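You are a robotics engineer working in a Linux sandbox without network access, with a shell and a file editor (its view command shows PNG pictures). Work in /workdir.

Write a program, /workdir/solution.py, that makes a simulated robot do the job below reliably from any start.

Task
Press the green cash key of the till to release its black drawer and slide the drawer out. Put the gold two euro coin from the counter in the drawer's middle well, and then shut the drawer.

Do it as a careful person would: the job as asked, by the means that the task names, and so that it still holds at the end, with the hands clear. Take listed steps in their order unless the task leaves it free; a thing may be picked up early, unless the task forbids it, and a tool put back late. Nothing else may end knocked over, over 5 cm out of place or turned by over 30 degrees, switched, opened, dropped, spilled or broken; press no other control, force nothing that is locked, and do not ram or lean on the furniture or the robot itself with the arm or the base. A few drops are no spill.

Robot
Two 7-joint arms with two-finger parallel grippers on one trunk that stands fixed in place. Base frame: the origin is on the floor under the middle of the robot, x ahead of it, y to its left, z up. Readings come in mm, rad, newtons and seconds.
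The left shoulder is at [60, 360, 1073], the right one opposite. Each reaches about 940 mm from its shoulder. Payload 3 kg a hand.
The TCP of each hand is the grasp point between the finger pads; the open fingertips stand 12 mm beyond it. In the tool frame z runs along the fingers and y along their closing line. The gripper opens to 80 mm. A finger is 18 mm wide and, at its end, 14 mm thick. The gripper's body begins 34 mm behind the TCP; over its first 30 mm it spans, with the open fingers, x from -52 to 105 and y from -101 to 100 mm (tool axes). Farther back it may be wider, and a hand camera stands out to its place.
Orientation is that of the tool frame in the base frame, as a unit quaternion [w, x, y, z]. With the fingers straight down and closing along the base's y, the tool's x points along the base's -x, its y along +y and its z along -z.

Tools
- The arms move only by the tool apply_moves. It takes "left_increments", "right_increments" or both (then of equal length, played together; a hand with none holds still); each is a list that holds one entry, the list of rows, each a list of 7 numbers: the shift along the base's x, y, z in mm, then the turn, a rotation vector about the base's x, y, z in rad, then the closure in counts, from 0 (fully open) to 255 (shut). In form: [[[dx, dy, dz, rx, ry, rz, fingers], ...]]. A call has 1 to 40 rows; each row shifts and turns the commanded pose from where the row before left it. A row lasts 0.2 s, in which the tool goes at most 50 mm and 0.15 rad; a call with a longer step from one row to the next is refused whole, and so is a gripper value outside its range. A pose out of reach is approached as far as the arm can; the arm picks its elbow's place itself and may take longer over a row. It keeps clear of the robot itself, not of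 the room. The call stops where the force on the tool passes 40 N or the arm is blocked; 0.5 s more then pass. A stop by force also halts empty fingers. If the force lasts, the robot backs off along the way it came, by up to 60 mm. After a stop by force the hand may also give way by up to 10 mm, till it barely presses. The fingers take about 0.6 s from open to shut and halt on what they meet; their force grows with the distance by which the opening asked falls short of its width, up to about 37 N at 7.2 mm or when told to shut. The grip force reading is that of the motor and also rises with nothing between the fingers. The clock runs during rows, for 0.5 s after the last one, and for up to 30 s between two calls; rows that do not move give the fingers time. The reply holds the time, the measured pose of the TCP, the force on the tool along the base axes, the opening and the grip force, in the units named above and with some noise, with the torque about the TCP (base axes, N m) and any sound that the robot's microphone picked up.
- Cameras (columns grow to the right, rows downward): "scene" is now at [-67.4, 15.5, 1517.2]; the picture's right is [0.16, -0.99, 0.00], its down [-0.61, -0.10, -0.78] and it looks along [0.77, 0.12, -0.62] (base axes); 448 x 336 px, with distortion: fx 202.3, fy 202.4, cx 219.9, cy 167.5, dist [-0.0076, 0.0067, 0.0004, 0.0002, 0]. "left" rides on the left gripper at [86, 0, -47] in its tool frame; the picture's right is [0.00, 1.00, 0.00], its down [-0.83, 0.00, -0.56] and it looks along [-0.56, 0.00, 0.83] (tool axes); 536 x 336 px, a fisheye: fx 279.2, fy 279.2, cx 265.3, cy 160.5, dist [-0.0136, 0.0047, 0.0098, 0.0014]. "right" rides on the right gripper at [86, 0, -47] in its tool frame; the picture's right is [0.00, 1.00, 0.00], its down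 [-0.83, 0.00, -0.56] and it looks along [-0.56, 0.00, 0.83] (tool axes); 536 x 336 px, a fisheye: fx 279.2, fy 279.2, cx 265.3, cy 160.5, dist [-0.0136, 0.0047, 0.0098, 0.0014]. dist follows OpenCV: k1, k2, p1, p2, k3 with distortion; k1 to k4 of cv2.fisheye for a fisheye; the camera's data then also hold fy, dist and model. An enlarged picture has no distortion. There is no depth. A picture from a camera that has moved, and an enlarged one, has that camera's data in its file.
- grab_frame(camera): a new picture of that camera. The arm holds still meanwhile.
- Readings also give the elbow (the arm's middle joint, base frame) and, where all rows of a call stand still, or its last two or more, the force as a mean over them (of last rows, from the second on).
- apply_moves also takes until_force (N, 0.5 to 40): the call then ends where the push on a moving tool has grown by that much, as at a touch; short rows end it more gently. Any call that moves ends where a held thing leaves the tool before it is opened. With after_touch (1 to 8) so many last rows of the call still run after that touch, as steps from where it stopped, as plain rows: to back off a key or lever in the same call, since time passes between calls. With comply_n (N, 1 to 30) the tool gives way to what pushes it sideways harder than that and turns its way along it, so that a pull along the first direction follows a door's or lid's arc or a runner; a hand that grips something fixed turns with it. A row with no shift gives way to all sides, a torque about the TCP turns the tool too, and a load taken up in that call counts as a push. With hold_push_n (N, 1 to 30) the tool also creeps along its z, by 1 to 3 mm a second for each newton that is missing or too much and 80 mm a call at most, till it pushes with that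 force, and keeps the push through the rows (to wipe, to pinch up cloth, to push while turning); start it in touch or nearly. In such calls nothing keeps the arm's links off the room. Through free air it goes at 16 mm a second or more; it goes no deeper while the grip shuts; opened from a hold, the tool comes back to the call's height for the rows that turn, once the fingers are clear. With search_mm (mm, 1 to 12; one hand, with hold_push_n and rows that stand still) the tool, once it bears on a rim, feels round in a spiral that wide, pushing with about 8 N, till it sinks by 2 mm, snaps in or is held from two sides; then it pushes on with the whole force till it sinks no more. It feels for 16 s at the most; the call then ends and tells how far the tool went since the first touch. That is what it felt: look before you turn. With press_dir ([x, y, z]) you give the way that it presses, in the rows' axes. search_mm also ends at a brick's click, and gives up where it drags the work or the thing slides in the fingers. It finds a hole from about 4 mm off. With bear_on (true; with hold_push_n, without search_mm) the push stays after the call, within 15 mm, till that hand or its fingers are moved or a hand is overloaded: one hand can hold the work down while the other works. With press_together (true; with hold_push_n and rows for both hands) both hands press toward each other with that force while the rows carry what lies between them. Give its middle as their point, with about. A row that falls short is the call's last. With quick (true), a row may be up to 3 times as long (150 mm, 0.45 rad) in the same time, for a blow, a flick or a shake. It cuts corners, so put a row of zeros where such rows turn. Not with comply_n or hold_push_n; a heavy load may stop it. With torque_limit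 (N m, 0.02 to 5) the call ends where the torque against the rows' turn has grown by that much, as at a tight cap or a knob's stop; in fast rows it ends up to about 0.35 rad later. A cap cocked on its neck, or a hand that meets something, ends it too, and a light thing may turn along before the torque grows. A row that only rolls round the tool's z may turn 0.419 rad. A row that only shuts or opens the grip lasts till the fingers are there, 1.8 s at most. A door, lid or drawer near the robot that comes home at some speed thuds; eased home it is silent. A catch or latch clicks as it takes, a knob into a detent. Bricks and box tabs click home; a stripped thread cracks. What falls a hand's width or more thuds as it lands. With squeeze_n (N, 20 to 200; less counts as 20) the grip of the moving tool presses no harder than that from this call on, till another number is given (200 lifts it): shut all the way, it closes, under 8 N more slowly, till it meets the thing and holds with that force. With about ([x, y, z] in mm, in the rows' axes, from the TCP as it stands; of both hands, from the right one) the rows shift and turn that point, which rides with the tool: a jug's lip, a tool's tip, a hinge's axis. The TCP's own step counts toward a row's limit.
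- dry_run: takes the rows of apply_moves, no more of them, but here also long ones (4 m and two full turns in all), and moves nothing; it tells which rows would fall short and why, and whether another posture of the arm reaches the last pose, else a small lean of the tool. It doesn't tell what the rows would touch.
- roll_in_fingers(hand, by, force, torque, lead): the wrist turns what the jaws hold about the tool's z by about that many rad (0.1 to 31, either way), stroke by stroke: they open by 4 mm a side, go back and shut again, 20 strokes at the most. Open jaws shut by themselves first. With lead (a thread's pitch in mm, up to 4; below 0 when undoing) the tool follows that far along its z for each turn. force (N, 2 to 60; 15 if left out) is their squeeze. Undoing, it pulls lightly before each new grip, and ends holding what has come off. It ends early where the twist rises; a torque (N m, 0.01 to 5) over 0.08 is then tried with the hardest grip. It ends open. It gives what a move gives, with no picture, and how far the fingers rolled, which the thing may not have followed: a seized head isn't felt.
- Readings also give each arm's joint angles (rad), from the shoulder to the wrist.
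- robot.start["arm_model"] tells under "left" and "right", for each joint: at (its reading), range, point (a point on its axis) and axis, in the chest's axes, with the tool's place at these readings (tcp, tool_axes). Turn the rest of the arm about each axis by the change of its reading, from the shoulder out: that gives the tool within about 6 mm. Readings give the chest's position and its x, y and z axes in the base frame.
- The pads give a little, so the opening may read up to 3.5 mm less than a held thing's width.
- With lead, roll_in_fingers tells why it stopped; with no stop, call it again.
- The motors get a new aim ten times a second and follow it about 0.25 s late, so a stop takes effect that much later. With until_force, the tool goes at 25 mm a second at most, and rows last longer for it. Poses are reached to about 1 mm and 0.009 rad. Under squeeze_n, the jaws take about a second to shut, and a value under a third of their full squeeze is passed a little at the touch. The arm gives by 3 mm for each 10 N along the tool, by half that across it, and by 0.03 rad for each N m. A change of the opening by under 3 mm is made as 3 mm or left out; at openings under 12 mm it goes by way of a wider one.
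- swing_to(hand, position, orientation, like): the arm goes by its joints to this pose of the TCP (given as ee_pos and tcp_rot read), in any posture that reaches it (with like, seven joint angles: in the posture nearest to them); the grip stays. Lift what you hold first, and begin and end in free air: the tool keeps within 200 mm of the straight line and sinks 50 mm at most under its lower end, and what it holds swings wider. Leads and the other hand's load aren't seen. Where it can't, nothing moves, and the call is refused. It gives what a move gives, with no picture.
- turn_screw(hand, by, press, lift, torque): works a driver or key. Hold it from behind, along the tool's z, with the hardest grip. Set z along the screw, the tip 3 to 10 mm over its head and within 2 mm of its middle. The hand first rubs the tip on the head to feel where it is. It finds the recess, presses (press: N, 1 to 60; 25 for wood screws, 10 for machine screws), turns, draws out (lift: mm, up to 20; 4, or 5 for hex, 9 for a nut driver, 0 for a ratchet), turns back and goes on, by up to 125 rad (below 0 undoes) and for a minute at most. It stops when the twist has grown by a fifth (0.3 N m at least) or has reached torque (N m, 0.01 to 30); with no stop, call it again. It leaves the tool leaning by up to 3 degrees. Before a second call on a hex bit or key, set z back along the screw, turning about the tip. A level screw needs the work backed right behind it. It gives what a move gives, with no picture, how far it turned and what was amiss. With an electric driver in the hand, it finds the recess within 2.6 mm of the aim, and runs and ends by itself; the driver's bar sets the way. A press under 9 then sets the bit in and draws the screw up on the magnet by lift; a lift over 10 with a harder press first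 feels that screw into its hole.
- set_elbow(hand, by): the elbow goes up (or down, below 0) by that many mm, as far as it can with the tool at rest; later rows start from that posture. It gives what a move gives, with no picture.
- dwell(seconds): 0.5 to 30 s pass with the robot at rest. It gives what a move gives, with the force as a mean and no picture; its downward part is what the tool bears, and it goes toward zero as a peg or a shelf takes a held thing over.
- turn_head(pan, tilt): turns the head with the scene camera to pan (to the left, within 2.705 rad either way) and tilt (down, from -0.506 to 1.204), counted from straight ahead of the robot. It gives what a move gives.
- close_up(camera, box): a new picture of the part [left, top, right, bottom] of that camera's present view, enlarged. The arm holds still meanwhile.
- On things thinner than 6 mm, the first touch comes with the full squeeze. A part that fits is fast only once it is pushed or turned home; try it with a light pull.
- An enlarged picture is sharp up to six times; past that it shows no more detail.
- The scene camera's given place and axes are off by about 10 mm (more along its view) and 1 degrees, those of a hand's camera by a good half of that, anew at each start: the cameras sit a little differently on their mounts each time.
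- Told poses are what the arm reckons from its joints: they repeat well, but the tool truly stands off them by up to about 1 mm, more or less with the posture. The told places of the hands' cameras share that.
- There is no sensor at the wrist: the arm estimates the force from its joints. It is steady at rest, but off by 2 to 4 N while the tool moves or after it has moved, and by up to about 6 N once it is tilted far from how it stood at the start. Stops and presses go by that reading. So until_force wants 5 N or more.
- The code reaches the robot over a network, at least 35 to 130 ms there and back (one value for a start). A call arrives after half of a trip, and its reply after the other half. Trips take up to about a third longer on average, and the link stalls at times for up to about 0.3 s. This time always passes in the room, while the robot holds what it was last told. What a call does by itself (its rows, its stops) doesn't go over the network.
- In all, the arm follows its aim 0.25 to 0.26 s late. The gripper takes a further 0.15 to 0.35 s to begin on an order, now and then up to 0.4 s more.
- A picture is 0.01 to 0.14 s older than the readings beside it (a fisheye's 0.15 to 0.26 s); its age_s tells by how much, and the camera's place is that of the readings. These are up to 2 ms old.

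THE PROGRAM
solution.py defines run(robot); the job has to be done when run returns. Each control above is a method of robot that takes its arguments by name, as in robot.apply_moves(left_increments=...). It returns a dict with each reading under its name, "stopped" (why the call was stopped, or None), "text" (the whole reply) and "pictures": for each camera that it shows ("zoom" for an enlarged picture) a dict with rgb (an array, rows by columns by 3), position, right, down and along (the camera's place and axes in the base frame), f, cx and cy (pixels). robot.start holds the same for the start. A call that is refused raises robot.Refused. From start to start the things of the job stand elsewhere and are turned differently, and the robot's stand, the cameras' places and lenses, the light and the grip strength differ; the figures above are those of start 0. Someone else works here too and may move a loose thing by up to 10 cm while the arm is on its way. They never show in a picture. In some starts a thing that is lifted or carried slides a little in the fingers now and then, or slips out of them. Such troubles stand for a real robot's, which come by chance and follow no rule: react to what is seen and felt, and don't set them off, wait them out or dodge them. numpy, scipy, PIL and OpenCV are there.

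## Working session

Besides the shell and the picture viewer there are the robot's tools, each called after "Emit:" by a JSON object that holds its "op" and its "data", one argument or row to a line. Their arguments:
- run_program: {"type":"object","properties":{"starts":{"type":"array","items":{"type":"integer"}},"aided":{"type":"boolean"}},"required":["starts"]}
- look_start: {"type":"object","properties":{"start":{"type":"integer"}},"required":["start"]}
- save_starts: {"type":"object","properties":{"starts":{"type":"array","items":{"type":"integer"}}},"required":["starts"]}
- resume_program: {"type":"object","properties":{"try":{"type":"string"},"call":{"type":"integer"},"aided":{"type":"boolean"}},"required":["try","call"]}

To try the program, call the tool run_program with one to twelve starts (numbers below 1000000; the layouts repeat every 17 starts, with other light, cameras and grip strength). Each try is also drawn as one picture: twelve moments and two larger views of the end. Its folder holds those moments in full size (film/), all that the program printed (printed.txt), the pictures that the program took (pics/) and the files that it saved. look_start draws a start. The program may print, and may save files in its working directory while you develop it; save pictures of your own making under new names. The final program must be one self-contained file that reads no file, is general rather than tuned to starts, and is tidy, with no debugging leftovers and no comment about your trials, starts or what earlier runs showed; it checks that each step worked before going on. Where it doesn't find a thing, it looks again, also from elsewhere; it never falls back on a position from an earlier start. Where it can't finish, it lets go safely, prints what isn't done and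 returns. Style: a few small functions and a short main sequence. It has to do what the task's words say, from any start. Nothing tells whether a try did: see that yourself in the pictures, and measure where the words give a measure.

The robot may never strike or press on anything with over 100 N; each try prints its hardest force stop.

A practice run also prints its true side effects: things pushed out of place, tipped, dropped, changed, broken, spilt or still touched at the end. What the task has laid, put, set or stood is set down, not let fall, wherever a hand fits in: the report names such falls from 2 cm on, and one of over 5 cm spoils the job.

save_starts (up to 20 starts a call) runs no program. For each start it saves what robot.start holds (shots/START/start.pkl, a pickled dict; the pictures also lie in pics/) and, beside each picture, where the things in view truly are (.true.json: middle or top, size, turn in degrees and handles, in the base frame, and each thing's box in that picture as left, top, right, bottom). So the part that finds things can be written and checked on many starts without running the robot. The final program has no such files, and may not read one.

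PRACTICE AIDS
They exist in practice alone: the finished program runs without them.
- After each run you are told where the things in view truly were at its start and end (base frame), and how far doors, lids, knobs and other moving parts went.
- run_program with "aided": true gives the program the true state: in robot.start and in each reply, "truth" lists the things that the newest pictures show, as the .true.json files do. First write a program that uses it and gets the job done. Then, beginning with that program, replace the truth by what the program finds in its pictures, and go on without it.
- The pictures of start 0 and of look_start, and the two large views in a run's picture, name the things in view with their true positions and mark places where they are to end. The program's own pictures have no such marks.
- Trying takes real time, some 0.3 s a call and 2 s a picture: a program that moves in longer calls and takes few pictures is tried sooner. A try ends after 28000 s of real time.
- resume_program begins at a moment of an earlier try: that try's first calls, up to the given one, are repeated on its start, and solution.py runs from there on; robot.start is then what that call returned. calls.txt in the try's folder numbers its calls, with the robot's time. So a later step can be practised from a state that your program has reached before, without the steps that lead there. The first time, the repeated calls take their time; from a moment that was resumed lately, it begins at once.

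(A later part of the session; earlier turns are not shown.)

```bash
cd /workdir && cat main.py
```

```text
"""Open the till with its cash key, put the two euro coin in the middle well, shut the drawer.

Lengths are in mm. The till's frame has its origin on the counter under the middle of the shut
drawer's front; x runs into the till, y to its left and z up. A tool attitude is given as
(heading, tilt from straight down, roll), where roll pi puts the hand camera on the far side.
"""
import itertools

import cv2
import numpy as np
from scipy import ndimage
from scipy.optimize import least_squares
from scipy.signal import fftconvolve, find_peaks
from scipy.spatial.transform import Rotation as Rot

# The till's shape. The coloured keys run green, blue, yellow, red from the front.
KEYS = np.array([[98.0 + 40 * i, -116, 144] for i in range(4)])
KEY_HUES = [(140, 40), (220, 25), (48, 16), (0, 18)]
KEY_SIZE, KEY_TOP = 28, 148
TAB_DEPTH, TAB_Z = 18, 66
FRONT_TOP, FRONT_HALF = 94, 160
WELL, WELL_HALF = np.array([64.0, 0, 14]), 46
TAB_PULL, FULL_PULL = 100, 212
COIN_RADIUS, COIN_THICK = 12.9, 2.2

# The robot's shape.
SHOULDERS = {"left": np.array([60.0, 360, 1073]), "right": np.array([60.0, -360, 1073])}
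TIP, FINGER_HALF = 12, 9
HAND_OUTLINE = np.array([[x, side * y, 0] for x, y in ((110, 25), (35, 105), (-55, 105)) for side in (1, -1)])
REACH = 935
UP = np.array([0.0, 0, 1])

# Where the hand looks from: (back, aside, above, tilt, roll) from the cash key; (x, y) in the till's frame.
KEY_VIEWS = [(190, 0, 190, 0.3, 0), (70, 60, 130, 0.6, 1.6), (60, 0, 170, 0.85, 2.7),
             (20, 0, 85, 0.85, np.pi), (110, 0, 130, 1.0, np.pi), (60, 40, 110, 0.7, 2.1),
             (120, 70, 140, 0.45, 1.0), (150, 0, 150, 0.3, 0.3)]
COUNTER_VIEWS = [(-400, 0), (-280, 0), (-400, 150), (-280, 150), (-400, -120)]

# The hand's way over the drawer's front, as (x from that front, z).
ARC = [(-135, 50), (-104, 73), (-72, 97), (-40, 119), (-3, 120), (34, 119), (56, 97), (70, 70)]


class Trouble(Exception):
    """A step did not work."""


class Missed(Trouble):
    """The coin is not in the fingers and has to be looked for again."""


class Till:
    """The till's place in the base frame and how far its drawer stands out."""

    def __init__(self, pose):
        self.pose, self.yaw, self.out = np.array(pose), pose[3], 0.0
        self.turn = Rot.from_euler("z", self.yaw)

    @property
    def wide_open(self):
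        return self.out > FULL_PULL - 12

    def at(self, point):
        return self.pose[:3] + self.turn.apply(point)

    def local(self, point):
        return (point - self.pose[:3]) @ self.turn.as_matrix()

    def covers(self, points, margin=0):
        """Which points lie, seen from above, within the outline of the till and its drawer."""
        x, y, _ = np.moveaxis(self.local(points), -1, 0)
        return (x > -self.out - margin) & (np.abs(y) < FRONT_HALF + margin)


class Arm:
    """One arm with its hand camera."""

    def __init__(self, robot, side):
        self.robot, self.side, self.sign = robot, side, 1 if side == "left" else -1
        self.attitude, self.mount = np.zeros(3), np.zeros(6)
        self.closure, self.has_coin = 0, False
        self.read(robot.start)

    def read(self, reply):
        self.pos = np.array(reply[self.side + "_ee_pos"], float)
        self.rot = Rot.from_quat(np.roll(reply[self.side + "_tcp_rot"], -1))
        self.width = reply[self.side + "_gripper_width"]
        self.clicked = "click" in str(reply.get("heard"))
        if self.has_coin and self.width < COIN_RADIUS:
            self.has_coin = False
            raise Missed("the coin slipped out of the fingers")
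        return reply["stopped"]

    def rotation(self, attitude):
        heading, tilt, roll = attitude
        return Rot.from_euler("ZYZ", [heading, np.pi - tilt, self.sign * roll])

    def bearing(self, point):
        x, y, _ = point - SHOULDERS[self.side]
        return np.arctan2(y, x)

    def distance(self, point):
        return np.linalg.norm((point - SHOULDERS[self.side])[:2])

    def play(self, steps, **options):
        rows = [[*map(float, step), self.closure] for step in steps]
        return self.read(self.robot.apply_moves(**{self.side + "_increments": [rows]}, **options))

    def move(self, pos, attitude=None, step=40, **options):
        """Go along a straight line; return what stopped the move, or None."""
        begin = self.attitude
        change = np.zeros(3) if attitude is None else attitude - begin
        slack = (self.rotation(begin).inv() * self.rot).as_rotvec()
        shift, turn = pos - self.pos, np.abs(change).sum() + np.linalg.norm(slack)
        count = int(min(40, 1 + max(np.linalg.norm(shift) / step, turn / 0.14)))
        parts = np.linspace(0, 1, count + 1)
        path = [self.rotation(begin + t * change) * Rot.from_rotvec((1 - t) * slack) for t in parts]
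        self.attitude = begin + change
        stopped = self.play([[*shift / count, *(b * a.inv()).as_rotvec()]
                             for a, b in zip(path, path[1:])], **options)
        if "left the tool" in str(stopped):
            return self.move(pos, None, step, **options)
        return stopped

    def go(self, pos, attitude=None, step=40):
        """Move through free air and make sure of arriving."""
        stopped = self.move(pos, attitude, step)
        if stopped or np.linalg.norm(self.pos - pos) > 12:
            raise Trouble(f"the {self.side} hand fell short: {stopped or 'out of reach'}")

    def follow(self, points):
        """Pass through closely spaced points in one movement."""
        shifts = np.diff([self.pos, *points], axis=0)
        stopped = self.play(np.pad(shifts, ((0, 0), (0, 3))))
        if stopped:
            self.pause()
            raise Trouble(f"the {self.side} hand fell short: {stopped}")

    def pause(self):
        self.play(np.zeros((1, 6)))

    def feel(self, pos, force):
        """Creep toward pos; tell whether something was met with that force."""
        return bool(self.move(pos, step=2, until_force=force))

    def lower(self, pos):
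        """Go slowly where something may be in the way; tell whether the way was free."""
        return not self.move(pos, step=5, until_force=10) and np.linalg.norm(self.pos - pos) < 6

    def grip(self, opening):
        self.closure = round(255 * max(0, 1 - opening / 80))
        self.pause()

    def raise_elbow(self):
        """Lift the elbow, and with it the wrist of a near-level hand, away from the counter."""
        self.read(self.robot.set_elbow(hand=self.side, by=80))

    def snap(self):
        self.pause()
        return self.robot.grab_frame(camera=self.side)["pictures"][self.side]

    def look(self):
        return remount(self.snap(), self.mount)


# ---------------------------------------------------------------- seeing

def axes(pic):
    return np.array([pic["right"], pic["down"], pic["along"]])


def remount(pic, mount):
    """The picture with its camera shifted and turned on its mount."""
    right, down, along = Rot.from_rotvec(mount[3:]).as_matrix() @ axes(pic)
    position = pic["position"] + mount[:3] @ axes(pic)
    return dict(pic, position=position, right=right, down=down, along=along)


def project(pic, points):
    """Pixels of base-frame points in a fisheye or an enlarged picture."""
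    x, y, z = np.moveaxis((points - pic["position"]) @ axes(pic).T, -1, 0)
    if pic.get("model") == "fisheye":
        radius = np.hypot(x, y) + 1e-9
        angle = np.arctan2(radius, z)
        scale = angle * np.polyval([*pic["dist"][::-1], 1], angle ** 2) / radius
    else:
        scale = 1 / z
    return np.stack([pic["cx"] + pic["f"] * x * scale,
                     pic["cy"] + pic.get("fy", pic["f"]) * y * scale], -1)


def plan_view(pic, centre, half, yaw=0.0, cell=1.0):
    """The level plane round centre seen from above: colours, where they are known, and places."""
    ticks = np.arange(-half, half + cell / 2, cell)
    grid = np.stack(np.meshgrid(ticks, ticks, [0], indexing="ij"), -1)[:, :, 0]
    places = centre + grid @ Rot.from_euler("z", yaw).as_matrix().T
    pixels = project(pic, places).astype(np.float32)
    seen = ((pixels >= 1) & (pixels <= np.array(pic["rgb"].shape[1::-1]) - 2)).all(-1)
    rgb = cv2.remap(pic["rgb"].astype(np.float32) / 255, pixels, None, cv2.INTER_LINEAR)
    return rgb, seen, places


def coloured(rgb, hue, spread, saturation):
    h, s, v = cv2.split(cv2.cvtColor(cv2.GaussianBlur(rgb, (0, 0), 0.8), cv2.COLOR_RGB2HSV))
    return (np.abs((h - hue + 180) % 360 - 180) < spread) & (s > saturation) & (v > 0.1)


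def wooden(rgb):
    """Where a view that shows mostly counter shows its bare wood, in shade or glare too."""
    warmth = cv2.GaussianBlur(rgb[..., 0] - rgb[..., 2], (0, 0), 1.0)
    return warmth > 0.45 * np.median(warmth)


def key_blobs(rgb, seen, places, hue):
    """The middles of the key-sized patches of one colour."""
    labels, count = ndimage.label(ndimage.binary_fill_holes(coloured(rgb, *hue, 0.35)))
    cell = np.linalg.norm(places[0, 1] - places[0, 0])
    sizes = np.bincount(labels.ravel()) * (cell / KEY_SIZE) ** 2
    cut = set(labels[~seen])
    return [places[labels == i].mean(0) for i in range(1, count + 1)
            if 0.25 < sizes[i] < 4 and i not in cut]


def find_keys(pic, centre, half):
    """The pixels of the four coloured keys and the till's pose that they suggest, or None."""
    view = plan_view(pic, centre, half, cell=half / 250)
    greens, blues, yellows, reds = (key_blobs(*view, hue) for hue in KEY_HUES)
    length, best, found = np.linalg.norm(KEYS[3] - KEYS[0]), 0.06, None
    for green, red in itertools.product(greens, reds):
        span = np.linalg.norm(red - green)
        if not 0.6 < span / length < 1.6:
            continue
        for blue, yellow in itertools.product(blues, yellows):
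            row = np.array([green, blue, yellow, red])
            misfit = np.abs(row - np.linspace(green, red, 4)).max() / span
            if misfit < best:
                yaw = np.arctan2(*(red - green)[1::-1])
                key = pic["position"] + (green - pic["position"]) * length / span
                origin = key - Rot.from_euler("z", yaw).apply(KEYS[0])
                best, found = misfit, (project(pic, row), Till([*origin, yaw]))
    return found


def fit_till(sightings, till):
    """The till's pose and the camera's mounting error that explain all sightings of the keys."""
    def misses(x):
        keys = Till(x[:4]).at(KEYS)
        pixels = [project(remount(pic, x[4:]), keys) - seen for pic, seen in sightings]
        return np.r_[np.ravel(pixels) / 0.5, x[4:] / [6, 6, 10, 0.01, 0.01, 0.01]]

    fit = least_squares(misses, np.r_[till.pose, np.zeros(6)], loss="soft_l1", x_scale="jac")
    return Till(fit.x[:4]), fit.x[4:], np.sqrt(np.mean(fit.fun ** 2))


def disc_scores(rgb):
    """For each cell of a plan view, how clearly a coin's rim runs round it on plain ground."""
    r, g, b = cv2.split(np.log(cv2.GaussianBlur(rgb, (0, 0), 1.0) + 0.03))
    dx, dy = np.gradient(np.dstack([g, 5 * (r - g), 2 * (g - b)]), axis=(0, 1))
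    edges = ((dx + 1j * dy) ** 2).sum(-1) / ((dx ** 2 + dy ** 2).sum(-1) + 0.04 ** 2)
    x, y = np.mgrid[-26:27, -26:27]
    rim = np.exp(-((np.hypot(x, y) - COIN_RADIUS) / 1.2) ** 2)
    ground = np.abs(np.hypot(x, y) - 22) < 4
    along_rim = fftconvolve(edges, rim / rim.sum() * np.exp(-2j * np.arctan2(y, x)), "same").real
    return along_rim - 0.8 * fftconvolve(np.abs(edges), ground / ground.sum(), "same")


def find_coin(pic, centre, half, wanted=None):
    """The foot of the coin on the level plane within half of centre, or None."""
    rgb, seen, places = plan_view(pic, centre + COIN_THICK * UP, half + 30)
    scores = disc_scores(rgb) * ndimage.minimum_filter(seen, 33)
    scores *= np.abs(places - centre).max(-1) <= half
    if wanted:
        scores *= wanted(rgb, places)
    best = np.unravel_index(scores.argmax(), scores.shape)
    return places[best] - COIN_THICK * UP if scores[best] > 0.3 else None


def drawer_out(pic, till):
    """How far the drawer stands out, from where the wood gives way to its black front, or None."""
    rgb, seen, places = plan_view(pic, till.at([-110, 100, FRONT_TOP]), 150, till.yaw)
    beside_tab = slice(115, 186)
    warmth = np.median(rgb[:, beside_tab] @ [1, 0, -0.8], axis=1)
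    edge = np.convolve(warmth, np.r_[-np.ones(6), np.ones(6)] / 6, "same")
    edge *= ndimage.minimum_filter(seen[:, beside_tab].all(1), 15, mode="constant")
    rows, _ = find_peaks(edge, height=max(0.08, 0.55 * edge.max()), distance=16)
    return -till.local(places[rows[-1], 150])[0] if len(rows) else None


# ---------------------------------------------------------------- the till

def overviews(robot):
    """Pictures of the room ahead, each with the spot at about key height that it is aimed at."""
    for pan, tilt in itertools.product((0, 0.3, -0.3, 0.6, -0.6), (0.5, 0.7)):
        robot.turn_head(pan=pan, tilt=tilt)
        yield robot.close_up(camera="scene", box=[150, 112, 298, 223])["pictures"]["zoom"]
        if pan == 0:
            for side in SHOULDERS:
                yield robot.grab_frame(camera=side)["pictures"][side]


def spot_till(robot):
    """The till's rough place, from its row of coloured keys."""
    for pic in overviews(robot):
        reach = (1000 - pic["position"][2]) / pic["along"][2]
        found = find_keys(pic, pic["position"] + reach * pic["along"], 450)
        if found:
            return found[1]
    raise Trouble("the till was not found")


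def survey(arm, till):
    """Measure the till and calibrate the hand camera from four views of the keys."""
    sightings = []
    for back, aside, above, tilt, roll in KEY_VIEWS:
        key = till.at(KEYS[0])
        heading = arm.bearing(key)
        offset = Rot.from_euler("z", heading).apply([-back, arm.sign * aside, above])
        arm.move(key + offset, [heading, tilt, roll])
        pic = arm.snap()
        found = find_keys(pic, till.at(KEYS.mean(0)), 200)
        if found:
            sightings.append((pic, found[0]))
            till, arm.mount, misfit = fit_till(sightings, found[1])
            if len(sightings) >= 4 and misfit < 3:
                return till
    raise Trouble("the till could not be measured")


def choose_arm(arms, till):
    """The arm on the cash key's side if it reaches, and its measure of the till; the other makes room."""
    left, right = arms
    for arm, idle in ((right, left), (left, right)):
        if arm.distance(till.at(KEYS[0])) < REACH + 60:
            idle.move(SHOULDERS[idle.side] + [400, idle.sign * 60, 260], [0, 0, 0])
            till = survey(arm, till)
            if arm.distance(till.at(KEYS[0])) < REACH:
                return arm, till
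    raise Trouble("the cash key is out of reach")


def feel_counter(arm, till):
    """Correct the till's height by touching the counter in front of it."""
    attitude = [till.yaw, 0.7, np.pi]
    touch = till.at([-70, 0, 0]) - arm.rotation(attitude).apply([-FINGER_HALF, 0, TIP])
    arm.grip(0)
    arm.go(touch + 200 * UP, attitude)
    arm.go(touch + 14 * UP, step=30)
    if not arm.feel(touch - 12 * UP, 7) or abs(arm.pos[2] - touch[2]) > 8:
        raise Trouble("the counter is not where it was seen")
    till.pose[2] += arm.pos[2] - touch[2]
    arm.go(touch + 200 * UP)


def press_cash_key(arm, till):
    """Press the green key with the lowest edge of the shut fingertips till it clicks."""
    key = till.at([*KEYS[0, :2], KEY_TOP])
    attitude = [arm.bearing(key), np.interp(arm.distance(key), [880, 940], [0.8, 1.0]), np.pi]
    touch = key - arm.rotation(attitude).apply([-FINGER_HALF, 0, TIP])
    above = touch + till.turn.apply([-20, 0, 60])
    arm.grip(0)
    arm.go(above, attitude)
    for force in (8, 16, 30):
        arm.go(touch + 12 * UP, step=20)
        arm.feel(touch - (8 + force / 2) * UP, force)
        if arm.clicked:
            return arm.go(above)
    raise Trouble("the cash key did not click")


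def pull_tab(arm, till):
    """Pinch the drawer's tab aslant, which wedges it between the pads, and draw it part way."""
    def before_front(gap, lift=0):
        return till.at([-till.out - gap, 0, TAB_Z + 4 + lift])

    arm.go(before_front(55, 130), [till.yaw, np.radians(66), np.radians(135)])
    arm.grip(45)
    arm.go(before_front(50, 70))
    arm.raise_elbow()
    arm.go(before_front(36), step=15)
    for opening in (34, 0):
        arm.feel(before_front(19), 6)
        arm.grip(opening)
    pulled = arm.pos + till.turn.apply([till.out - TAB_PULL, 0, 0])
    if arm.width > 15 and not arm.feel(arm.pos + till.turn.apply([-16, 0, 0]), 30):
        arm.move(pulled, step=8)
    arm.grip(45)
    arm.go(arm.pos + till.turn.apply([-22, 0, 10]), step=15)
    arm.go(arm.pos + 100 * UP)


def hook_drawer(arm, till):
    """Reach behind the front of the part-open drawer and slide it out."""
    arm.grip(0)
    arm.go(till.at([32 - till.out, 0, FRONT_TOP + 50]), [till.yaw, 0.25, np.pi])
    arm.go(till.at([32 - till.out, 0, FRONT_TOP - 3]), step=15)
    arm.move(till.at([20 - FULL_PULL, 0, FRONT_TOP - 3]), step=8)
    arm.go(arm.pos + till.turn.apply([15, 0, 55]), step=20)


def push_drawer(arm, till, out, force=None):
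    """Push the drawer's front, beside the tab, in to out; with a force, go on and press it home."""
    attitude = [till.yaw, 0.6, np.pi]
    edge = arm.rotation(attitude).apply([FINGER_HALF, 0, TIP])

    def on_front(distance):
        return till.at([-distance, arm.sign * 78, 65]) - edge

    arm.grip(0)
    arm.go(on_front(till.out + 25) + 105 * UP, attitude)
    arm.go(on_front(till.out + 25), step=25)
    arm.move(on_front(out), step=9)
    if force:
        arm.feel(on_front(-12), force)
    arm.go(arm.pos + till.turn.apply([-35, 0, 0]), step=20)
    arm.go(arm.pos + 105 * UP)


def measure_drawer(arm, till, expected):
    """Look straight down on the drawer's front and note how far it stands out."""
    for aside, next_guess in zip((20, 60, -20, 40, 0, 80), 2 * [0, TAB_PULL, FULL_PULL]):
        arm.move(till.at([-30 - expected, aside, 215]), [till.yaw, 0.55, np.pi])
        out = drawer_out(arm.look(), till)
        if out is not None and abs(out - expected) < 25:
            till.out = out if out > 5 else 0.0
            return
        expected = next_guess if out is None else np.clip(out, 0, FULL_PULL)
    raise Trouble("the drawer's front is not in sight")


def open_drawer(arm, till):
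    """Release the drawer if it is shut, and slide it all the way out."""
    for _ in range(8):
        if till.wide_open:
            return
        if till.out == 0:
            press_cash_key(arm, till)
        if till.out < TAB_PULL - 15:
            pull_tab(arm, till)
            measure_drawer(arm, till, TAB_PULL)
        else:
            hook_drawer(arm, till)
            measure_drawer(arm, till, FULL_PULL)
    raise Trouble("the drawer does not come out")


def shut_drawer(arm, till):
    for force in (10, 20, 30):
        push_drawer(arm, till, 30, force)
        measure_drawer(arm, till, 0)
        if till.out == 0:
            return
    raise Trouble("the drawer does not stay shut")


# ---------------------------------------------------------------- the coin

def coin_in_well(arm, till):
    well = till.at(WELL - [till.out, 0, 0])
    for height, tilt in ((160, 0.3), (190, 0.55)):
        arm.go(well + height * UP, [till.yaw, tilt, np.pi])
        if find_coin(arm.look(), well, WELL_HALF) is not None:
            return True
    return False


def look_at_counter(arm, till, x, y):
    arm.move(till.at([x - 30, y, 220]), [till.yaw, 0.45, np.pi])
    return arm.look()


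def search_counter(arm, till, shift):
    """The coin's place on the counter and the picture that shows it, or None twice."""
    def gold_or_glaring(rgb, places):
        shiny = coloured(rgb, 45, 25, 0.2) | (rgb[..., 1] > 0.8)
        return (ndimage.uniform_filter(shiny.astype(float), 17) > 0.6) & ~till.covers(places)

    for x, y in COUNTER_VIEWS:
        pic = look_at_counter(arm, till, x, y + shift)
        coin = find_coin(pic, till.at([x, y, 0]), 200, gold_or_glaring)
        if coin is not None:
            return coin, pic
    return None, None


def bare_spot(arm, till):
    """The most open spot of the counter well before the drawer's way."""
    x = -FULL_PULL - 170
    rgb, seen, places = plan_view(look_at_counter(arm, till, x, 0), till.at([x, 0, 0]), 70, till.yaw)
    room = ndimage.distance_transform_edt(np.pad(wooden(rgb) & seen, 1))[1:-1, 1:-1]
    return places[np.unravel_index(room.argmax(), room.shape)]


def free_attitude(arm, till, coin, pic, best_roll):
    """An upright attitude with the hand clear of the drawer and bare counter under the fingers."""
    rgb, _, places = plan_view(pic, coin, 60)
    clutter = (places - coin)[~wooden(rgb)]
    clutter = clutter[np.linalg.norm(clutter, axis=1) > COIN_RADIUS + 4]
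    best, choice = np.inf, None
    for roll in np.radians(np.arange(-15, 226, 15)):
        rotation = arm.rotation([till.yaw, 0, roll])
        x, y, _ = (clutter @ rotation.as_matrix()).T
        under_fingers = (np.abs(x) < 16) & (np.abs(y) < 52)
        before_camera = (x > 0) & (x < 45) & (np.abs(y) < 15)
        cost = under_fingers.sum() + 0.2 * before_camera.sum() + 20 * abs(roll - best_roll)
        if cost < best and not till.covers(coin + rotation.apply(HAND_OUTLINE), TAB_DEPTH + 4).any():
            best, choice = cost, [till.yaw, 0, roll]
    return choice


def coin_below(arm, coin, heights):
    """The coin's place as seen from the first of these heights above it that shows it."""
    for height in heights:
        if not arm.lower(coin + height * UP):
            raise Missed("something is in the way to the coin")
        seen = find_coin(arm.look(), coin, 14)
        if seen is not None:
            return seen
    raise Missed("the coin is no longer where it was seen")


def pick_coin(arm, coin, attitude):
    """Pinch the coin by its rim, with the fingertips pressed lightly on the counter, and lift it."""
    arm.grip(42)
    arm.go(coin + 190 * UP, attitude)
    coin = coin_below(arm, coin, (110, 150))
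    coin = coin_below(arm, coin, (40, 110))
    if arm.lower(coin + (TIP + 8) * UP):
        arm.feel(coin + (TIP - 8) * UP, 6)
    if abs(arm.pos[2] - coin[2] - TIP) > 5:
        raise Missed("the fingers did not get down to the counter")
    arm.move(arm.pos - 1.2 * UP)
    arm.grip(0)
    if abs(arm.width + 1.5 - 2 * COIN_RADIUS) > 2.5:
        arm.grip(42)
        raise Missed("the fingers did not close on the coin")
    arm.has_coin = True
    arm.go(arm.pos + 38 * UP, step=8)


def carry_over_front(arm, till):
    """Carry the coin low to the drawer's middle line, then closely over its front."""
    first, *rest = (till.at([x - till.out, 0, z]) for x, z in ARC)
    x, _, z = np.minimum(till.local(arm.pos), till.local(first))
    arm.go(till.at([x, 0, z]), step=25)
    arm.go(first, [till.yaw, 0, np.pi], step=25)
    arm.follow(rest)


def lay_coin(arm, spot):
    """Go down till the fingertips, or a coin that has tilted in them, stand on spot; only then let go."""
    arm.go(spot + 50 * UP, step=20)
    arm.lower(spot + (TIP + 8) * UP)
    for force, gap in ((6, 4), (10, COIN_RADIUS + 2)):
        arm.feel(spot + (TIP - 8) * UP, force)
        if arm.pos[2] - spot[2] < TIP + gap:
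            arm.has_coin = False
            return arm.grip(36)
    raise Trouble("the coin cannot be set down")


def make_room(arm, till):
    """Push the drawer part way in, or else home, to uncover the counter before it."""
    if till.wide_open:
        push_drawer(arm, till, TAB_PULL)
        measure_drawer(arm, till, TAB_PULL)
    elif till.out:
        shut_drawer(arm, till)


def move_coin(arm, till, coin, attitude):
    """Lay the coin in the well or, while that is not laid open, out of the drawer's way."""
    spot = till.at(WELL + [6 - till.out, 0, 0]) if till.wide_open else bare_spot(arm, till)
    try:
        pick_coin(arm, coin, attitude)
        if till.wide_open:
            carry_over_front(arm, till)
        lay_coin(arm, spot)
        laid = True
    except Missed as miss:
        print(f"Looking again: {miss}.")
        laid = False
    arm.go(arm.pos + max(0, FRONT_TOP + 40 - till.local(arm.pos)[2]) * UP, step=20)
    return laid


def stow_coin(arm, till):
    """Bring the coin into the middle well, looking for it anew whenever it gets away."""
    for shift, roll in 4 * [(0, np.pi), (40, np.pi), (-40, np.pi / 2)]:
        coin, pic = search_counter(arm, till, shift)
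        attitude = None if coin is None else free_attitude(arm, till, coin, pic, roll)
        if attitude is None:
            make_room(arm, till)
            continue
        if move_coin(arm, till, coin, attitude):
            open_drawer(arm, till)
        if till.wide_open and coin_in_well(arm, till):
            return
    raise Trouble("the coin was not found or could not be held")


def withdraw(arm):
    """Set down a held coin, let go, and take the hand back and up."""
    if arm.has_coin:
        arm.has_coin = False
        arm.feel(arm.pos - 150 * UP, 6)
    if arm.closure == 255 and arm.width > 3:
        arm.grip(arm.width + 12)
    arm.move(arm.pos - arm.rot.apply([0, 0, 60]), step=20)
    arm.move(arm.pos + 80 * UP)


def run(robot):
    arms = [Arm(robot, side) for side in SHOULDERS]
    to_do = {"open the drawer": open_drawer, "put the coin in the middle well": stow_coin,
             "shut the drawer": shut_drawer}
    arm = None
    try:
        arm, till = choose_arm(arms, spot_till(robot))
        feel_counter(arm, till)
        for name, step in list(to_do.items()):
            step(arm, till)
            del to_do[name]
        print("Done: the coin lies in the middle well and the drawer is shut.")
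    except (Trouble, robot.Refused) as trouble:
        print(f"Not done: {', '.join(to_do)} ({trouble}).")
    if arm:
        withdraw(arm)
```

```bash
cd /workdir && cat dev/mk.py dev/ed.py dev/trace.py dev/f.sh; ls runs | tail -30; tail -60 solution.py
```

```text
import sys,pickle,re,glob
def head(run,att):
    d=pickle.load(open(sorted(glob.glob(f'/workdir/runs/{run}/d*.pkl'))[0],'rb'))
    l=[x for x in open(f'/workdir/runs/{run}/log.txt') if 'fit_till' in x][-1]
    mount=re.search(r'\) (\[[^]]*\])',l).group(1)
    return f'''

def run(robot):
    arm = Arm(robot, "right"); till = Till({d['till'].tolist()}); _T[0] = till
    arm.mount = np.array({mount}); arm.attitude = np.array([till.yaw, {att}])
'''
def build(run,att,body):
    open('/workdir/solution.py','w').write(open('/workdir/main.py').read()+open('/workdir/dev/trace.py').read()+head(run,att)+body)
s=open('/workdir/main.py').read()
def rep(a,b):
    global s
    assert s.count(a)==1,a
    s=s.replace(a,b)
def func(name,new):
    global s
    i=s.index('\ndef '+name+'(')+1; j=s.index('\n\n\n',i) if '\n\n\n' in s[i:] else len(s.rstrip('\n'))
    s=s[:i]+new.strip('\n')+s[j:]
def save(): open('/workdir/main.py','w').write(s.rstrip('\n')+'\n')


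# ---- development tracing (appended to main.py, not part of the final program)
import time as _time
def _log(*a):
    with open('log.txt', 'a') as f: print(*a, file=f)
np.set_printoptions(precision=1, suppress=True, linewidth=200)
_T = [None]
_play = Arm.play
def _p(self, steps, **o):
    _r = self.read
    box = {}
    def rd(r): box['r'] = r; return _r(r)
    self.read = rd
    try: return _play(self, steps, **o)
    finally:
        del self.read
        r = box['r']; s = r['stopped']
        _log(f"  {r['time']:6.1f} {self.side[0]} n={len(steps)}", _T[0].local(self.pos) if _T[0] else self.pos, 'w', self.width, 'F', r[self.side + '_force'], o or '', r.get('heard') or '', (s or '').replace('the force on the tool changed by as much as was asked', 'touch').split(';')[0][:90], 'G', r[self.side + '_gripper_force'], 'M', np.array(r[self.side + '_moment']), 'q', np.array(r[self.side + '_joint angles']), 'el', np.round(r[self.side + '_elbow']))
Arm.play = _p
def _fmt(r):
    if isinstance(r, Till): _T[0] = r; return f'Till(key={r.at(KEYS[0])} tab={r.at([-10, 0, 66])} yaw={r.yaw:.4f})'
    if isinstance(r, dict): return 'pic'
    if isinstance(r, list): return str(np.round(r, 2).tolist())
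    if isinstance(r, float): return f'{r:.2f}'
    if isinstance(r, tuple): return ' '.join(_fmt(x) for x in r)
    if isinstance(r, np.ndarray): return str(np.round(r, 3 if r.shape == (6,) else 1).tolist())
    return str(r)
def _wrap(n):
    f = globals()[n]
    def g(*a, **k):
        if not n.startswith(('find', 'fit', 'drawer_out')): _log('>', n)
        t = _time.process_time()
        try: r = f(*a, **k)
        except Exception as e: _log('!', n, repr(e)); raise
        if r is not None or n.startswith('find'): _log('=', n, _fmt(r), f'({_time.process_time() - t:.1f}s)')
        return r
    globals()[n] = g
import types as _ty
for _n, _f in list(globals().items()):
    if isinstance(_f, _ty.FunctionType) and _n[0] != '_' and _n not in ('axes', 'remount', 'project', 'plan_view', 'coloured', 'wooden', 'key_blobs', 'least_squares', 'run', 'disc_scores', 'fftconvolve', 'find_peaks', 'look_at_counter'): _wrap(_n)

_re = Arm.raise_elbow
def _raise(self):
    _r = self.read
    def rd(r): _log('  elbow', r['text'][:0], r['stopped'], np.array(r[self.side + '_joint angles']), np.round(r[self.side + '_elbow']), _T[0].local(np.array(r[self.side + '_ee_pos']))); return _r(r)
    self.read = rd
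    try: _re(self)
    finally: del self.read
Arm.raise_elbow = _raise
import pickle as _pk, inspect as _insp
_look, _n = Arm.look, [0]
def _lk(self):
    pic = _look(self); _n[0] += 1
    _pk.dump(dict(pic=dict(pic), truth=None, till=_T[0].pose.copy(), out=_T[0].out, tcp=self.pos.copy(), att=self.attitude.copy(), who=_insp.stack()[1].function), open(f'd{_n[0]:02d}.pkl', 'wb'))
    return pic
Arm.look = _lk
_ds = disc_scores
def disc_scores(rgb):
    s = _ds(rgb); _log('  best disc', round(float(s[30:-30, 30:-30].max()), 2), f'd{_n[0]:02d}'); return s
#!/bin/bash
sed -e 's/ q \[.*//' -e 's/  */ /g' -e 's/ (right hand)//' -e "s/{'until_force': \([0-9]*\)}/uf\1/" -e 's/stopped in row/row/' -e 's/ ([0-9.]*s)$//' | cut -c1-${1:-140}
019_start900011
020_start900011
021_start113
021_start1343
021_start204
021_start220
021_start900011
022_start900011
023_start121
023_start1343
023_start214
023_start220
023_start900011
024_start5001
024_start5002
024_start5003
024_start5004
024_start5005
024_start5006
024_start5007
024_start5008
024_start5009
024_start5011
024_start5013
024_start5014
025_start5014
026_start5001
026_start5011
026_start5014
027_start5011
def _p(self, steps, **o):
    _r = self.read
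    box = {}
    def rd(r): box['r'] = r; return _r(r)
    self.read = rd
    try: return _play(self, steps, **o)
    finally:
        del self.read
        r = box['r']; s = r['stopped']
        _log(f"  {r['time']:6.1f} {self.side[0]} n={len(steps)}", _T[0].local(self.pos) if _T[0] else self.pos, 'w', self.width, 'F', r[self.side + '_force'], o or '', r.get('heard') or '', (s or '').replace('the force on the tool changed by as much as was asked', 'touch').split(';')[0][:90], 'G', r[self.side + '_gripper_force'], 'M', np.array(r[self.side + '_moment']), 'q', np.array(r[self.side + '_joint angles']), 'el', np.round(r[self.side + '_elbow']))
Arm.play = _p
def _fmt(r):
    if isinstance(r, Till): _T[0] = r; return f'Till(key={r.at(KEYS[0])} tab={r.at([-10, 0, 66])} yaw={r.yaw:.4f})'
    if isinstance(r, dict): return 'pic'
    if isinstance(r, list): return str(np.round(r, 2).tolist())
    if isinstance(r, float): return f'{r:.2f}'
    if isinstance(r, tuple): return ' '.join(_fmt(x) for x in r)
    if isinstance(r, np.ndarray): return str(np.round(r, 3 if r.shape == (6,) else 1).tolist())
    return str(r)
def _wrap(n):
    f = globals()[n]
    def g(*a, **k):
        if not n.startswith(('find', 'fit', 'drawer_out')): _log('>', n)
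        t = _time.process_time()
        try: r = f(*a, **k)
        except Exception as e: _log('!', n, repr(e)); raise
        if r is not None or n.startswith('find'): _log('=', n, _fmt(r), f'({_time.process_time() - t:.1f}s)')
        return r
    globals()[n] = g
import types as _ty
for _n, _f in list(globals().items()):
    if isinstance(_f, _ty.FunctionType) and _n[0] != '_' and _n not in ('axes', 'remount', 'project', 'plan_view', 'coloured', 'wooden', 'key_blobs', 'least_squares', 'run', 'disc_scores', 'fftconvolve', 'find_peaks', 'look_at_counter'): _wrap(_n)

_re = Arm.raise_elbow
def _raise(self):
    _r = self.read
    def rd(r): _log('  elbow', r['text'][:0], r['stopped'], np.array(r[self.side + '_joint angles']), np.round(r[self.side + '_elbow']), _T[0].local(np.array(r[self.side + '_ee_pos']))); return _r(r)
    self.read = rd
    try: _re(self)
    finally: del self.read
Arm.raise_elbow = _raise
import pickle as _pk, inspect as _insp
_look, _n = Arm.look, [0]
def _lk(self):
    pic = _look(self); _n[0] += 1
    _pk.dump(dict(pic=dict(pic), truth=None, till=_T[0].pose.copy(), out=_T[0].out, tcp=self.pos.copy(), att=self.attitude.copy(), who=_insp.stack()[1].function), open(f'd{_n[0]:02d}.pkl', 'wb'))
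    return pic
Arm.look = _lk
_ds = disc_scores
def disc_scores(rgb):
    s = _ds(rgb); _log('  best disc', round(float(s[30:-30, 30:-30].max()), 2), f'd{_n[0]:02d}'); return s


def run(robot):
    arm = Arm(robot, "right"); till = Till([735.8305627375282, 8.291642032314659, 849.7239345674469, -0.07380010433870499]); _T[0] = till
    arm.mount = np.array([5.492, -0.888, -7.99, -0.001, 0.001, -0.003]); arm.attitude = np.array([till.yaw, np.radians(66), np.radians(135)])
    arm.closure = 255
    ax = till.turn.apply([1, 0, 0])
    for i in range(4): arm.play([[0, 0, 0, *(0.02 * ax)]] * 2)
    for i in range(16): arm.play([[*(-1.5 * ax), 0, 0, 0]] * 2)
```

```bash
cd /workdir && cat runs/027_start5011/log.txt | dev/f.sh 170; echo; sed -n 1,200p runs/026_start5011/log.txt | dev/f.sh 170 | sed -n 25,75p; ls runs/026_start5011 runs/026_start5011/film | head -60
```

```text
 54.0 r n=2 [-23.9 -0.5 69.1] w 28.1 F [-4.7, -2.1, -0.5] G 26.4 M [ 0.6 -0.3 -0.3]
 54.9 r n=2 [-23.9 -1.1 69.1] w 26.5 F [-5.7, -4.7, 0.7] G 26.0 M [ 0.6 -0.2 -0.4]
 55.9 r n=2 [-24.1 -1. 69.1] w 24.6 F [-4.9, -4.2, 0.6] G 26.1 M [ 0.6 -0.1 -0.4]
 56.8 r n=2 [-24.3 -1.1 69.1] w 23.2 F [-6.9, -4.9, 0.8] G 26.1 M [ 0.6 -0.2 -0.4]
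 57.9 r n=2 [-24.4 -1.1 69.1] w 23.1 F [0.9, -3.7, 0.8] G 25.3 M [ 0.7 -0.2 -0.4]
 58.9 r n=2 [-25.4 -1.2 68.9] w 23.0 F [7.3, -2.7, 1.1] G 25.5 M [ 0.8 -0.3 -0.4]
 59.8 r n=2 [-25.9 -1. 69.1] w 23.0 F [12.1, -1.2, 1.0] G 26.1 M [ 0.8 -0.3 -0.4]
 60.8 r n=2 [-27.3 -0.9 69.1] w 22.5 F [16.0, -2.3, 1.7] G 26.0 M [ 0.8 -0.2 -0.3]
 61.7 r n=2 [-29.9 -1.1 69.6] w 21.4 F [16.6, -0.2, 1.8] G 26.0 M [ 0.8 -0.1 -0.5]
 62.6 r n=2 [-40.4 -1.1 70.3] w 0.0 F [-0.5, 1.8, 1.9] row 2: the held thing left the tool G 17.3 M [ 0. 0.1 -0.4]
 63.5 r n=2 [-43.6 -0.5 70. ] w 0.0 F [0.1, 1.9, 0.4] G 17.9 M [-0.1 -0. -0.3]
 64.5 r n=2 [-46.3 -0.7 70.1] w 0.0 F [0.5, 2.0, -0.2] G 17.5 M [-0.1 -0.1 -0.4]
 65.5 r n=2 [-49.9 -0.9 70.1] w 0.0 F [-0.1, 1.7, 0.5] G 17.8 M [ 0. -0.2 -0.3]
 66.4 r n=2 [-52.4 -1.5 69.9] w 0.0 F [0.6, 1.5, 0.5] G 17.6 M [ 0. -0.1 -0.3]
 67.4 r n=2 [-55.1 -1.4 70.2] w 0.0 F [0.5, 1.5, -1.4] G 18.0 M [-0. -0.2 -0.3]
 68.3 r n=2 [-58.9 -0.3 70.4] w 0.0 F [1.0, 0.8, -0.3] G 17.7 M [-0.1 -0.1 -0.4]
 69.3 r n=2 [-61.3 -1.1 70. ] w 0.0 F [0.4, 1.4, 0.6] G 18.3 M [ 0. -0.1 -0.3]
 70.3 r n=2 [-64.3 -1.1 70.2] w 0.0 F [-0.1, 0.1, -0.2] G 17.5 M [ 0.1 -0.2 -0.2]
 71.2 r n=2 [-68. -1. 70.5] w 0.0 F [-0.4, 1.0, -0.4] G 17.4 M [ 0. -0.2 -0.3]
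 72.2 r n=2 [-70.4 -1.3 70.3] w 0.0 F [0.0, 1.7, -0.1] G 17.9 M [ 0. -0. -0.4]

= survey Till(key=[ 825. -114.6 994.6] tab=[725.9 9. 916.6] yaw=-0.0738)
= choose_arm <<run_path>.Arm object at 0x7f768f94e990> Till(key=[ 825. -114.6 994.6] tab=[725.9 9. 916.6] yaw=-0.0738)
> feel_counter
 18.0 r n=1 [ 79.3 -123.7 230.2] w 0.0 F [1.1, 1.4, 0.5] G 20.4 M [-0.2 0.1 -0.3]
 20.4 r n=5 [-69.5 0.2 215.1] w 0.0 F [0.9, 0.4, 0.5] G 20.3 M [-0.1 -0. -0.2]
 22.3 r n=7 [-71. -0.8 29.6] w 0.0 F [0.0, 2.0, -0.9] G 20.5 M [-0.3 -0.1 -0.4]
 25.1 r n=14 [-71.8 0.5 14.1] w 0.0 F [-0.2, 0.9, -1.1] uf7 row 11: touch G 20.4 M [-0.1 -0.2 -0.3]
 27.7 r n=6 [-70.9 0.7 215.2] w 0.0 F [0.8, 2.2, 1.9] G 20.6 M [-0.1 0.1 -0.3]
> open_drawer
> press_cash_key
 28.4 r n=1 [-70.8 0.7 215.3] w 0.0 F [0.9, 2.2, 1.9] G 20.1 M [-0.1 0.1 -0.3]
 30.8 r n=5 [ 74.8 -115. 223.5] w 0.0 F [0.6, 1.2, 0.0] G 20.6 M [-0. -0.1 -0.2]
 32.7 r n=3 [ 96.7 -118.5 174.7] w 0.0 F [-1.2, 0.7, -1.8] G 19.5 M [ 0.1 -0.3 -0.3]
 35.5 r n=12 [ 95.6 -118.4 159.1] w 0.0 F [-0.2, 0.4, 2.1] uf8 click row 11: touch G 20.3 M [-0.1 -0.1 -0.2]
 36.4 r n=2 [ 75.1 -116.5 222.2] w 0.0 F [0.6, -0.7, -0.1] G 20.7 M [ 0.1 -0.1 -0.2]
> pull_tab
 40.0 r n=11 [-53.6 -1.1 200.3] w 0.0 F [-1.7, 0.2, 0.9] G 20.5 M [-0.1 -0.1 -0.3]
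 42.1 r n=1 [-53.8 0.1 200.8] w 44.4 F [-0.5, 0.3, 0.7] G 0.0 M [-0. -0.1 -0.4]
 43.3 r n=2 [-49.8 -1. 139.6] w 44.4 F [2.9, 1.0, 1.0] G 0.1 M [-0. 0.2 -0.4]
 elbow None [ 1.4 0.8 -1. 1.8 -1.5 0.2 -0. ] [ 163. -126. 1276.] [-50.4 -0.1 139.8]
 47.0 r n=5 [-35.7 -0.2 70.1] w 44.4 F [-0.3, -0.1, -0.4] G 0.2 M [-0.1 -0.2 -0.2]
 49.4 r n=9 [-24.1 0.2 70.1] w 44.4 F [0.2, -0.3, 1.0] uf6 row 9: touch G 0.1 M [ 0. -0. -0.2]
 50.5 r n=1 [-24.1 0.2 70.1] w 33.5 F [0.5, -0.3, 0.9] G 0.1 M [ 0. -0. -0.2]
 51.8 r n=3 [-22.9 0.5 69.7] w 33.5 F [-0.4, -0.9, 0.6] uf6 row 3: touch G 0.3 M [ 0.1 -0.1 -0.2]
 53.0 r n=1 [-23.4 -0.2 69. ] w 29.7 F [-2.7, -2.5, -0.1] G 26.1 M [ 0.8 -0.2 -0.4]
 55.6 r n=8 [-38.6 -0.8 69.8] w 0.0 F [0.5, 0.8, 0.2] uf30 row 8: the held thing left the tool G 17.8 M [ 0. -0. -0.2]
 56.1 r n=1 [-38.8 -0.7 69.7] w 0.0 F [-0.3, -0.1, -0.4] uf30 row 1: the held thing left the tool G 18.7 M [ 0.1 -0.2 -0.2]
 56.9 r n=1 [-39.3 -0.2 69. ] w 0.0 F [-0.3, -0.3, 0.1] uf30 G 17.7 M [ 0.1 -0.1 -0.2]
 59.6 r n=11 [-123.2 0. 69.3] w 0.0 F [0.6, -0.4, 1.2] G 17.7 M [ 0.1 -0.1 -0.1]
 61.0 r n=1 [-123.3 0.1 69.3] w 45.1 F [0.6, -0.3, 1.2] G 0.0 M [ 0.1 -0.1 -0.1]
 62.0 r n=2 [-144.7 -0.2 78.8] w 45.1 F [-0.1, 2.0, 1.6] G 0.0 M [-0. 0. -0.4]
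 63.1 r n=3 [-145.5 0.2 178.5] w 45.1 F [0.5, 2.7, 0.0] G 0.1 M [-0.1 -0.1 -0.5]
> measure_drawer
 65.9 r n=10 [-129.9 20.4 216.5] w 45.1 F [-0.3, -0.1, -0.3] G 0.0 M [ 0. -0.1 -0.1]
 66.6 r n=1 [-130.6 20.5 215.6] w 45.1 F [-0.9, 0.1, -0.2] G 0.0 M [ 0. -0.1 -0.1]
= drawer_out 22.00
 67.9 r n=3 [-51.2 59.3 215.1] w 45.1 F [-0.5, 1.7, 1.4] G 0.0 M [-0.2 -0.1 -0.3]
 68.7 r n=1 [-51.4 59.4 215.1] w 45.1 F [-0.4, 1.4, 1.0] G 0.0 M [-0.2 -0.2 -0.3]
= drawer_out -1.00
> press_cash_key
 70.4 r n=1 [-51.6 59.5 214.6] w 0.0 F [-0.8, 0.6, 1.4] G 20.5 M [-0.1 -0.2 -0.2]
 72.3 r n=6 [ 76.3 -118.2 223.8] w 0.0 F [2.4, -0.5, -0.8] G 20.1 M [ 0. 0. -0.2]
 73.5 r n=3 [ 95.2 -115.7 174.6] w 0.0 F [-0.2, -0.5, 1.2] G 20.0 M [-0. -0.1 -0.2]
 76.6 r n=12 [ 95.3 -116.1 158.6] w 0.0 F [1.3, -0.1, 2.6] uf8 click row 12: touch G 20.7 M [ 0. -0.1 -0.1]
 77.7 r n=2 [ 76.1 -117.5 222.1] w 0.0 F [-0.3, -0.3, -0.3] G 20.3 M [ 0. -0.1 -0.2]
> pull_tab
 80.6 r n=11 [-55.2 -0.1 201. ] w 0.0 F [0.3, 0.3, 1.6] G 20.5 M [-0. -0. -0.2]
 82.0 r n=1 [-55.1 -0.1 200.6] w 44.7 F [2.0, 0.2, 3.1] G 0.1 M [-0.1 0.2 -0.2]
 83.0 r n=2 [-50.1 0.3 139.8] w 44.7 F [0.4, 1.2, 1.4] G 0.0 M [ 0.1 -0. -0.3]
 elbow None [ 1.5 0.9 -1.2 1.8 -1.3 0.1 -0.1] [ 148. -99. 1249.] [-49.7 0.7 139.8]
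 87.4 r n=5 [-36.7 -0.9 69.9] w 44.7 F [-1.1, 0.8, 0.5] G 0.2 M [ 0. -0.2 -0.2]
runs/026_start5011:
calls.txt
d01.pkl
d02.pkl
d03.pkl
d04.pkl
d05.pkl
d06.pkl
d07.pkl
d08.pkl
d09.pkl
d10.pkl
d11.pkl
d12.pkl
d13.pkl
d14.pkl
d15.pkl
d16.pkl
d17.pkl
d18.pkl
d19.pkl
d20.pkl
d21.pkl
d22.pkl
film
film.png
log.txt
pics
printed.txt
solution.py

runs/026_start5011/film:
00_0s.png
01_22s.png
02_40s.png
03_61s.png
04_83s.png
05_107s.png
06_128s.png
07_162s.png
08_201s.png
09_253s.png
10_299s.png
11_366s.png
```

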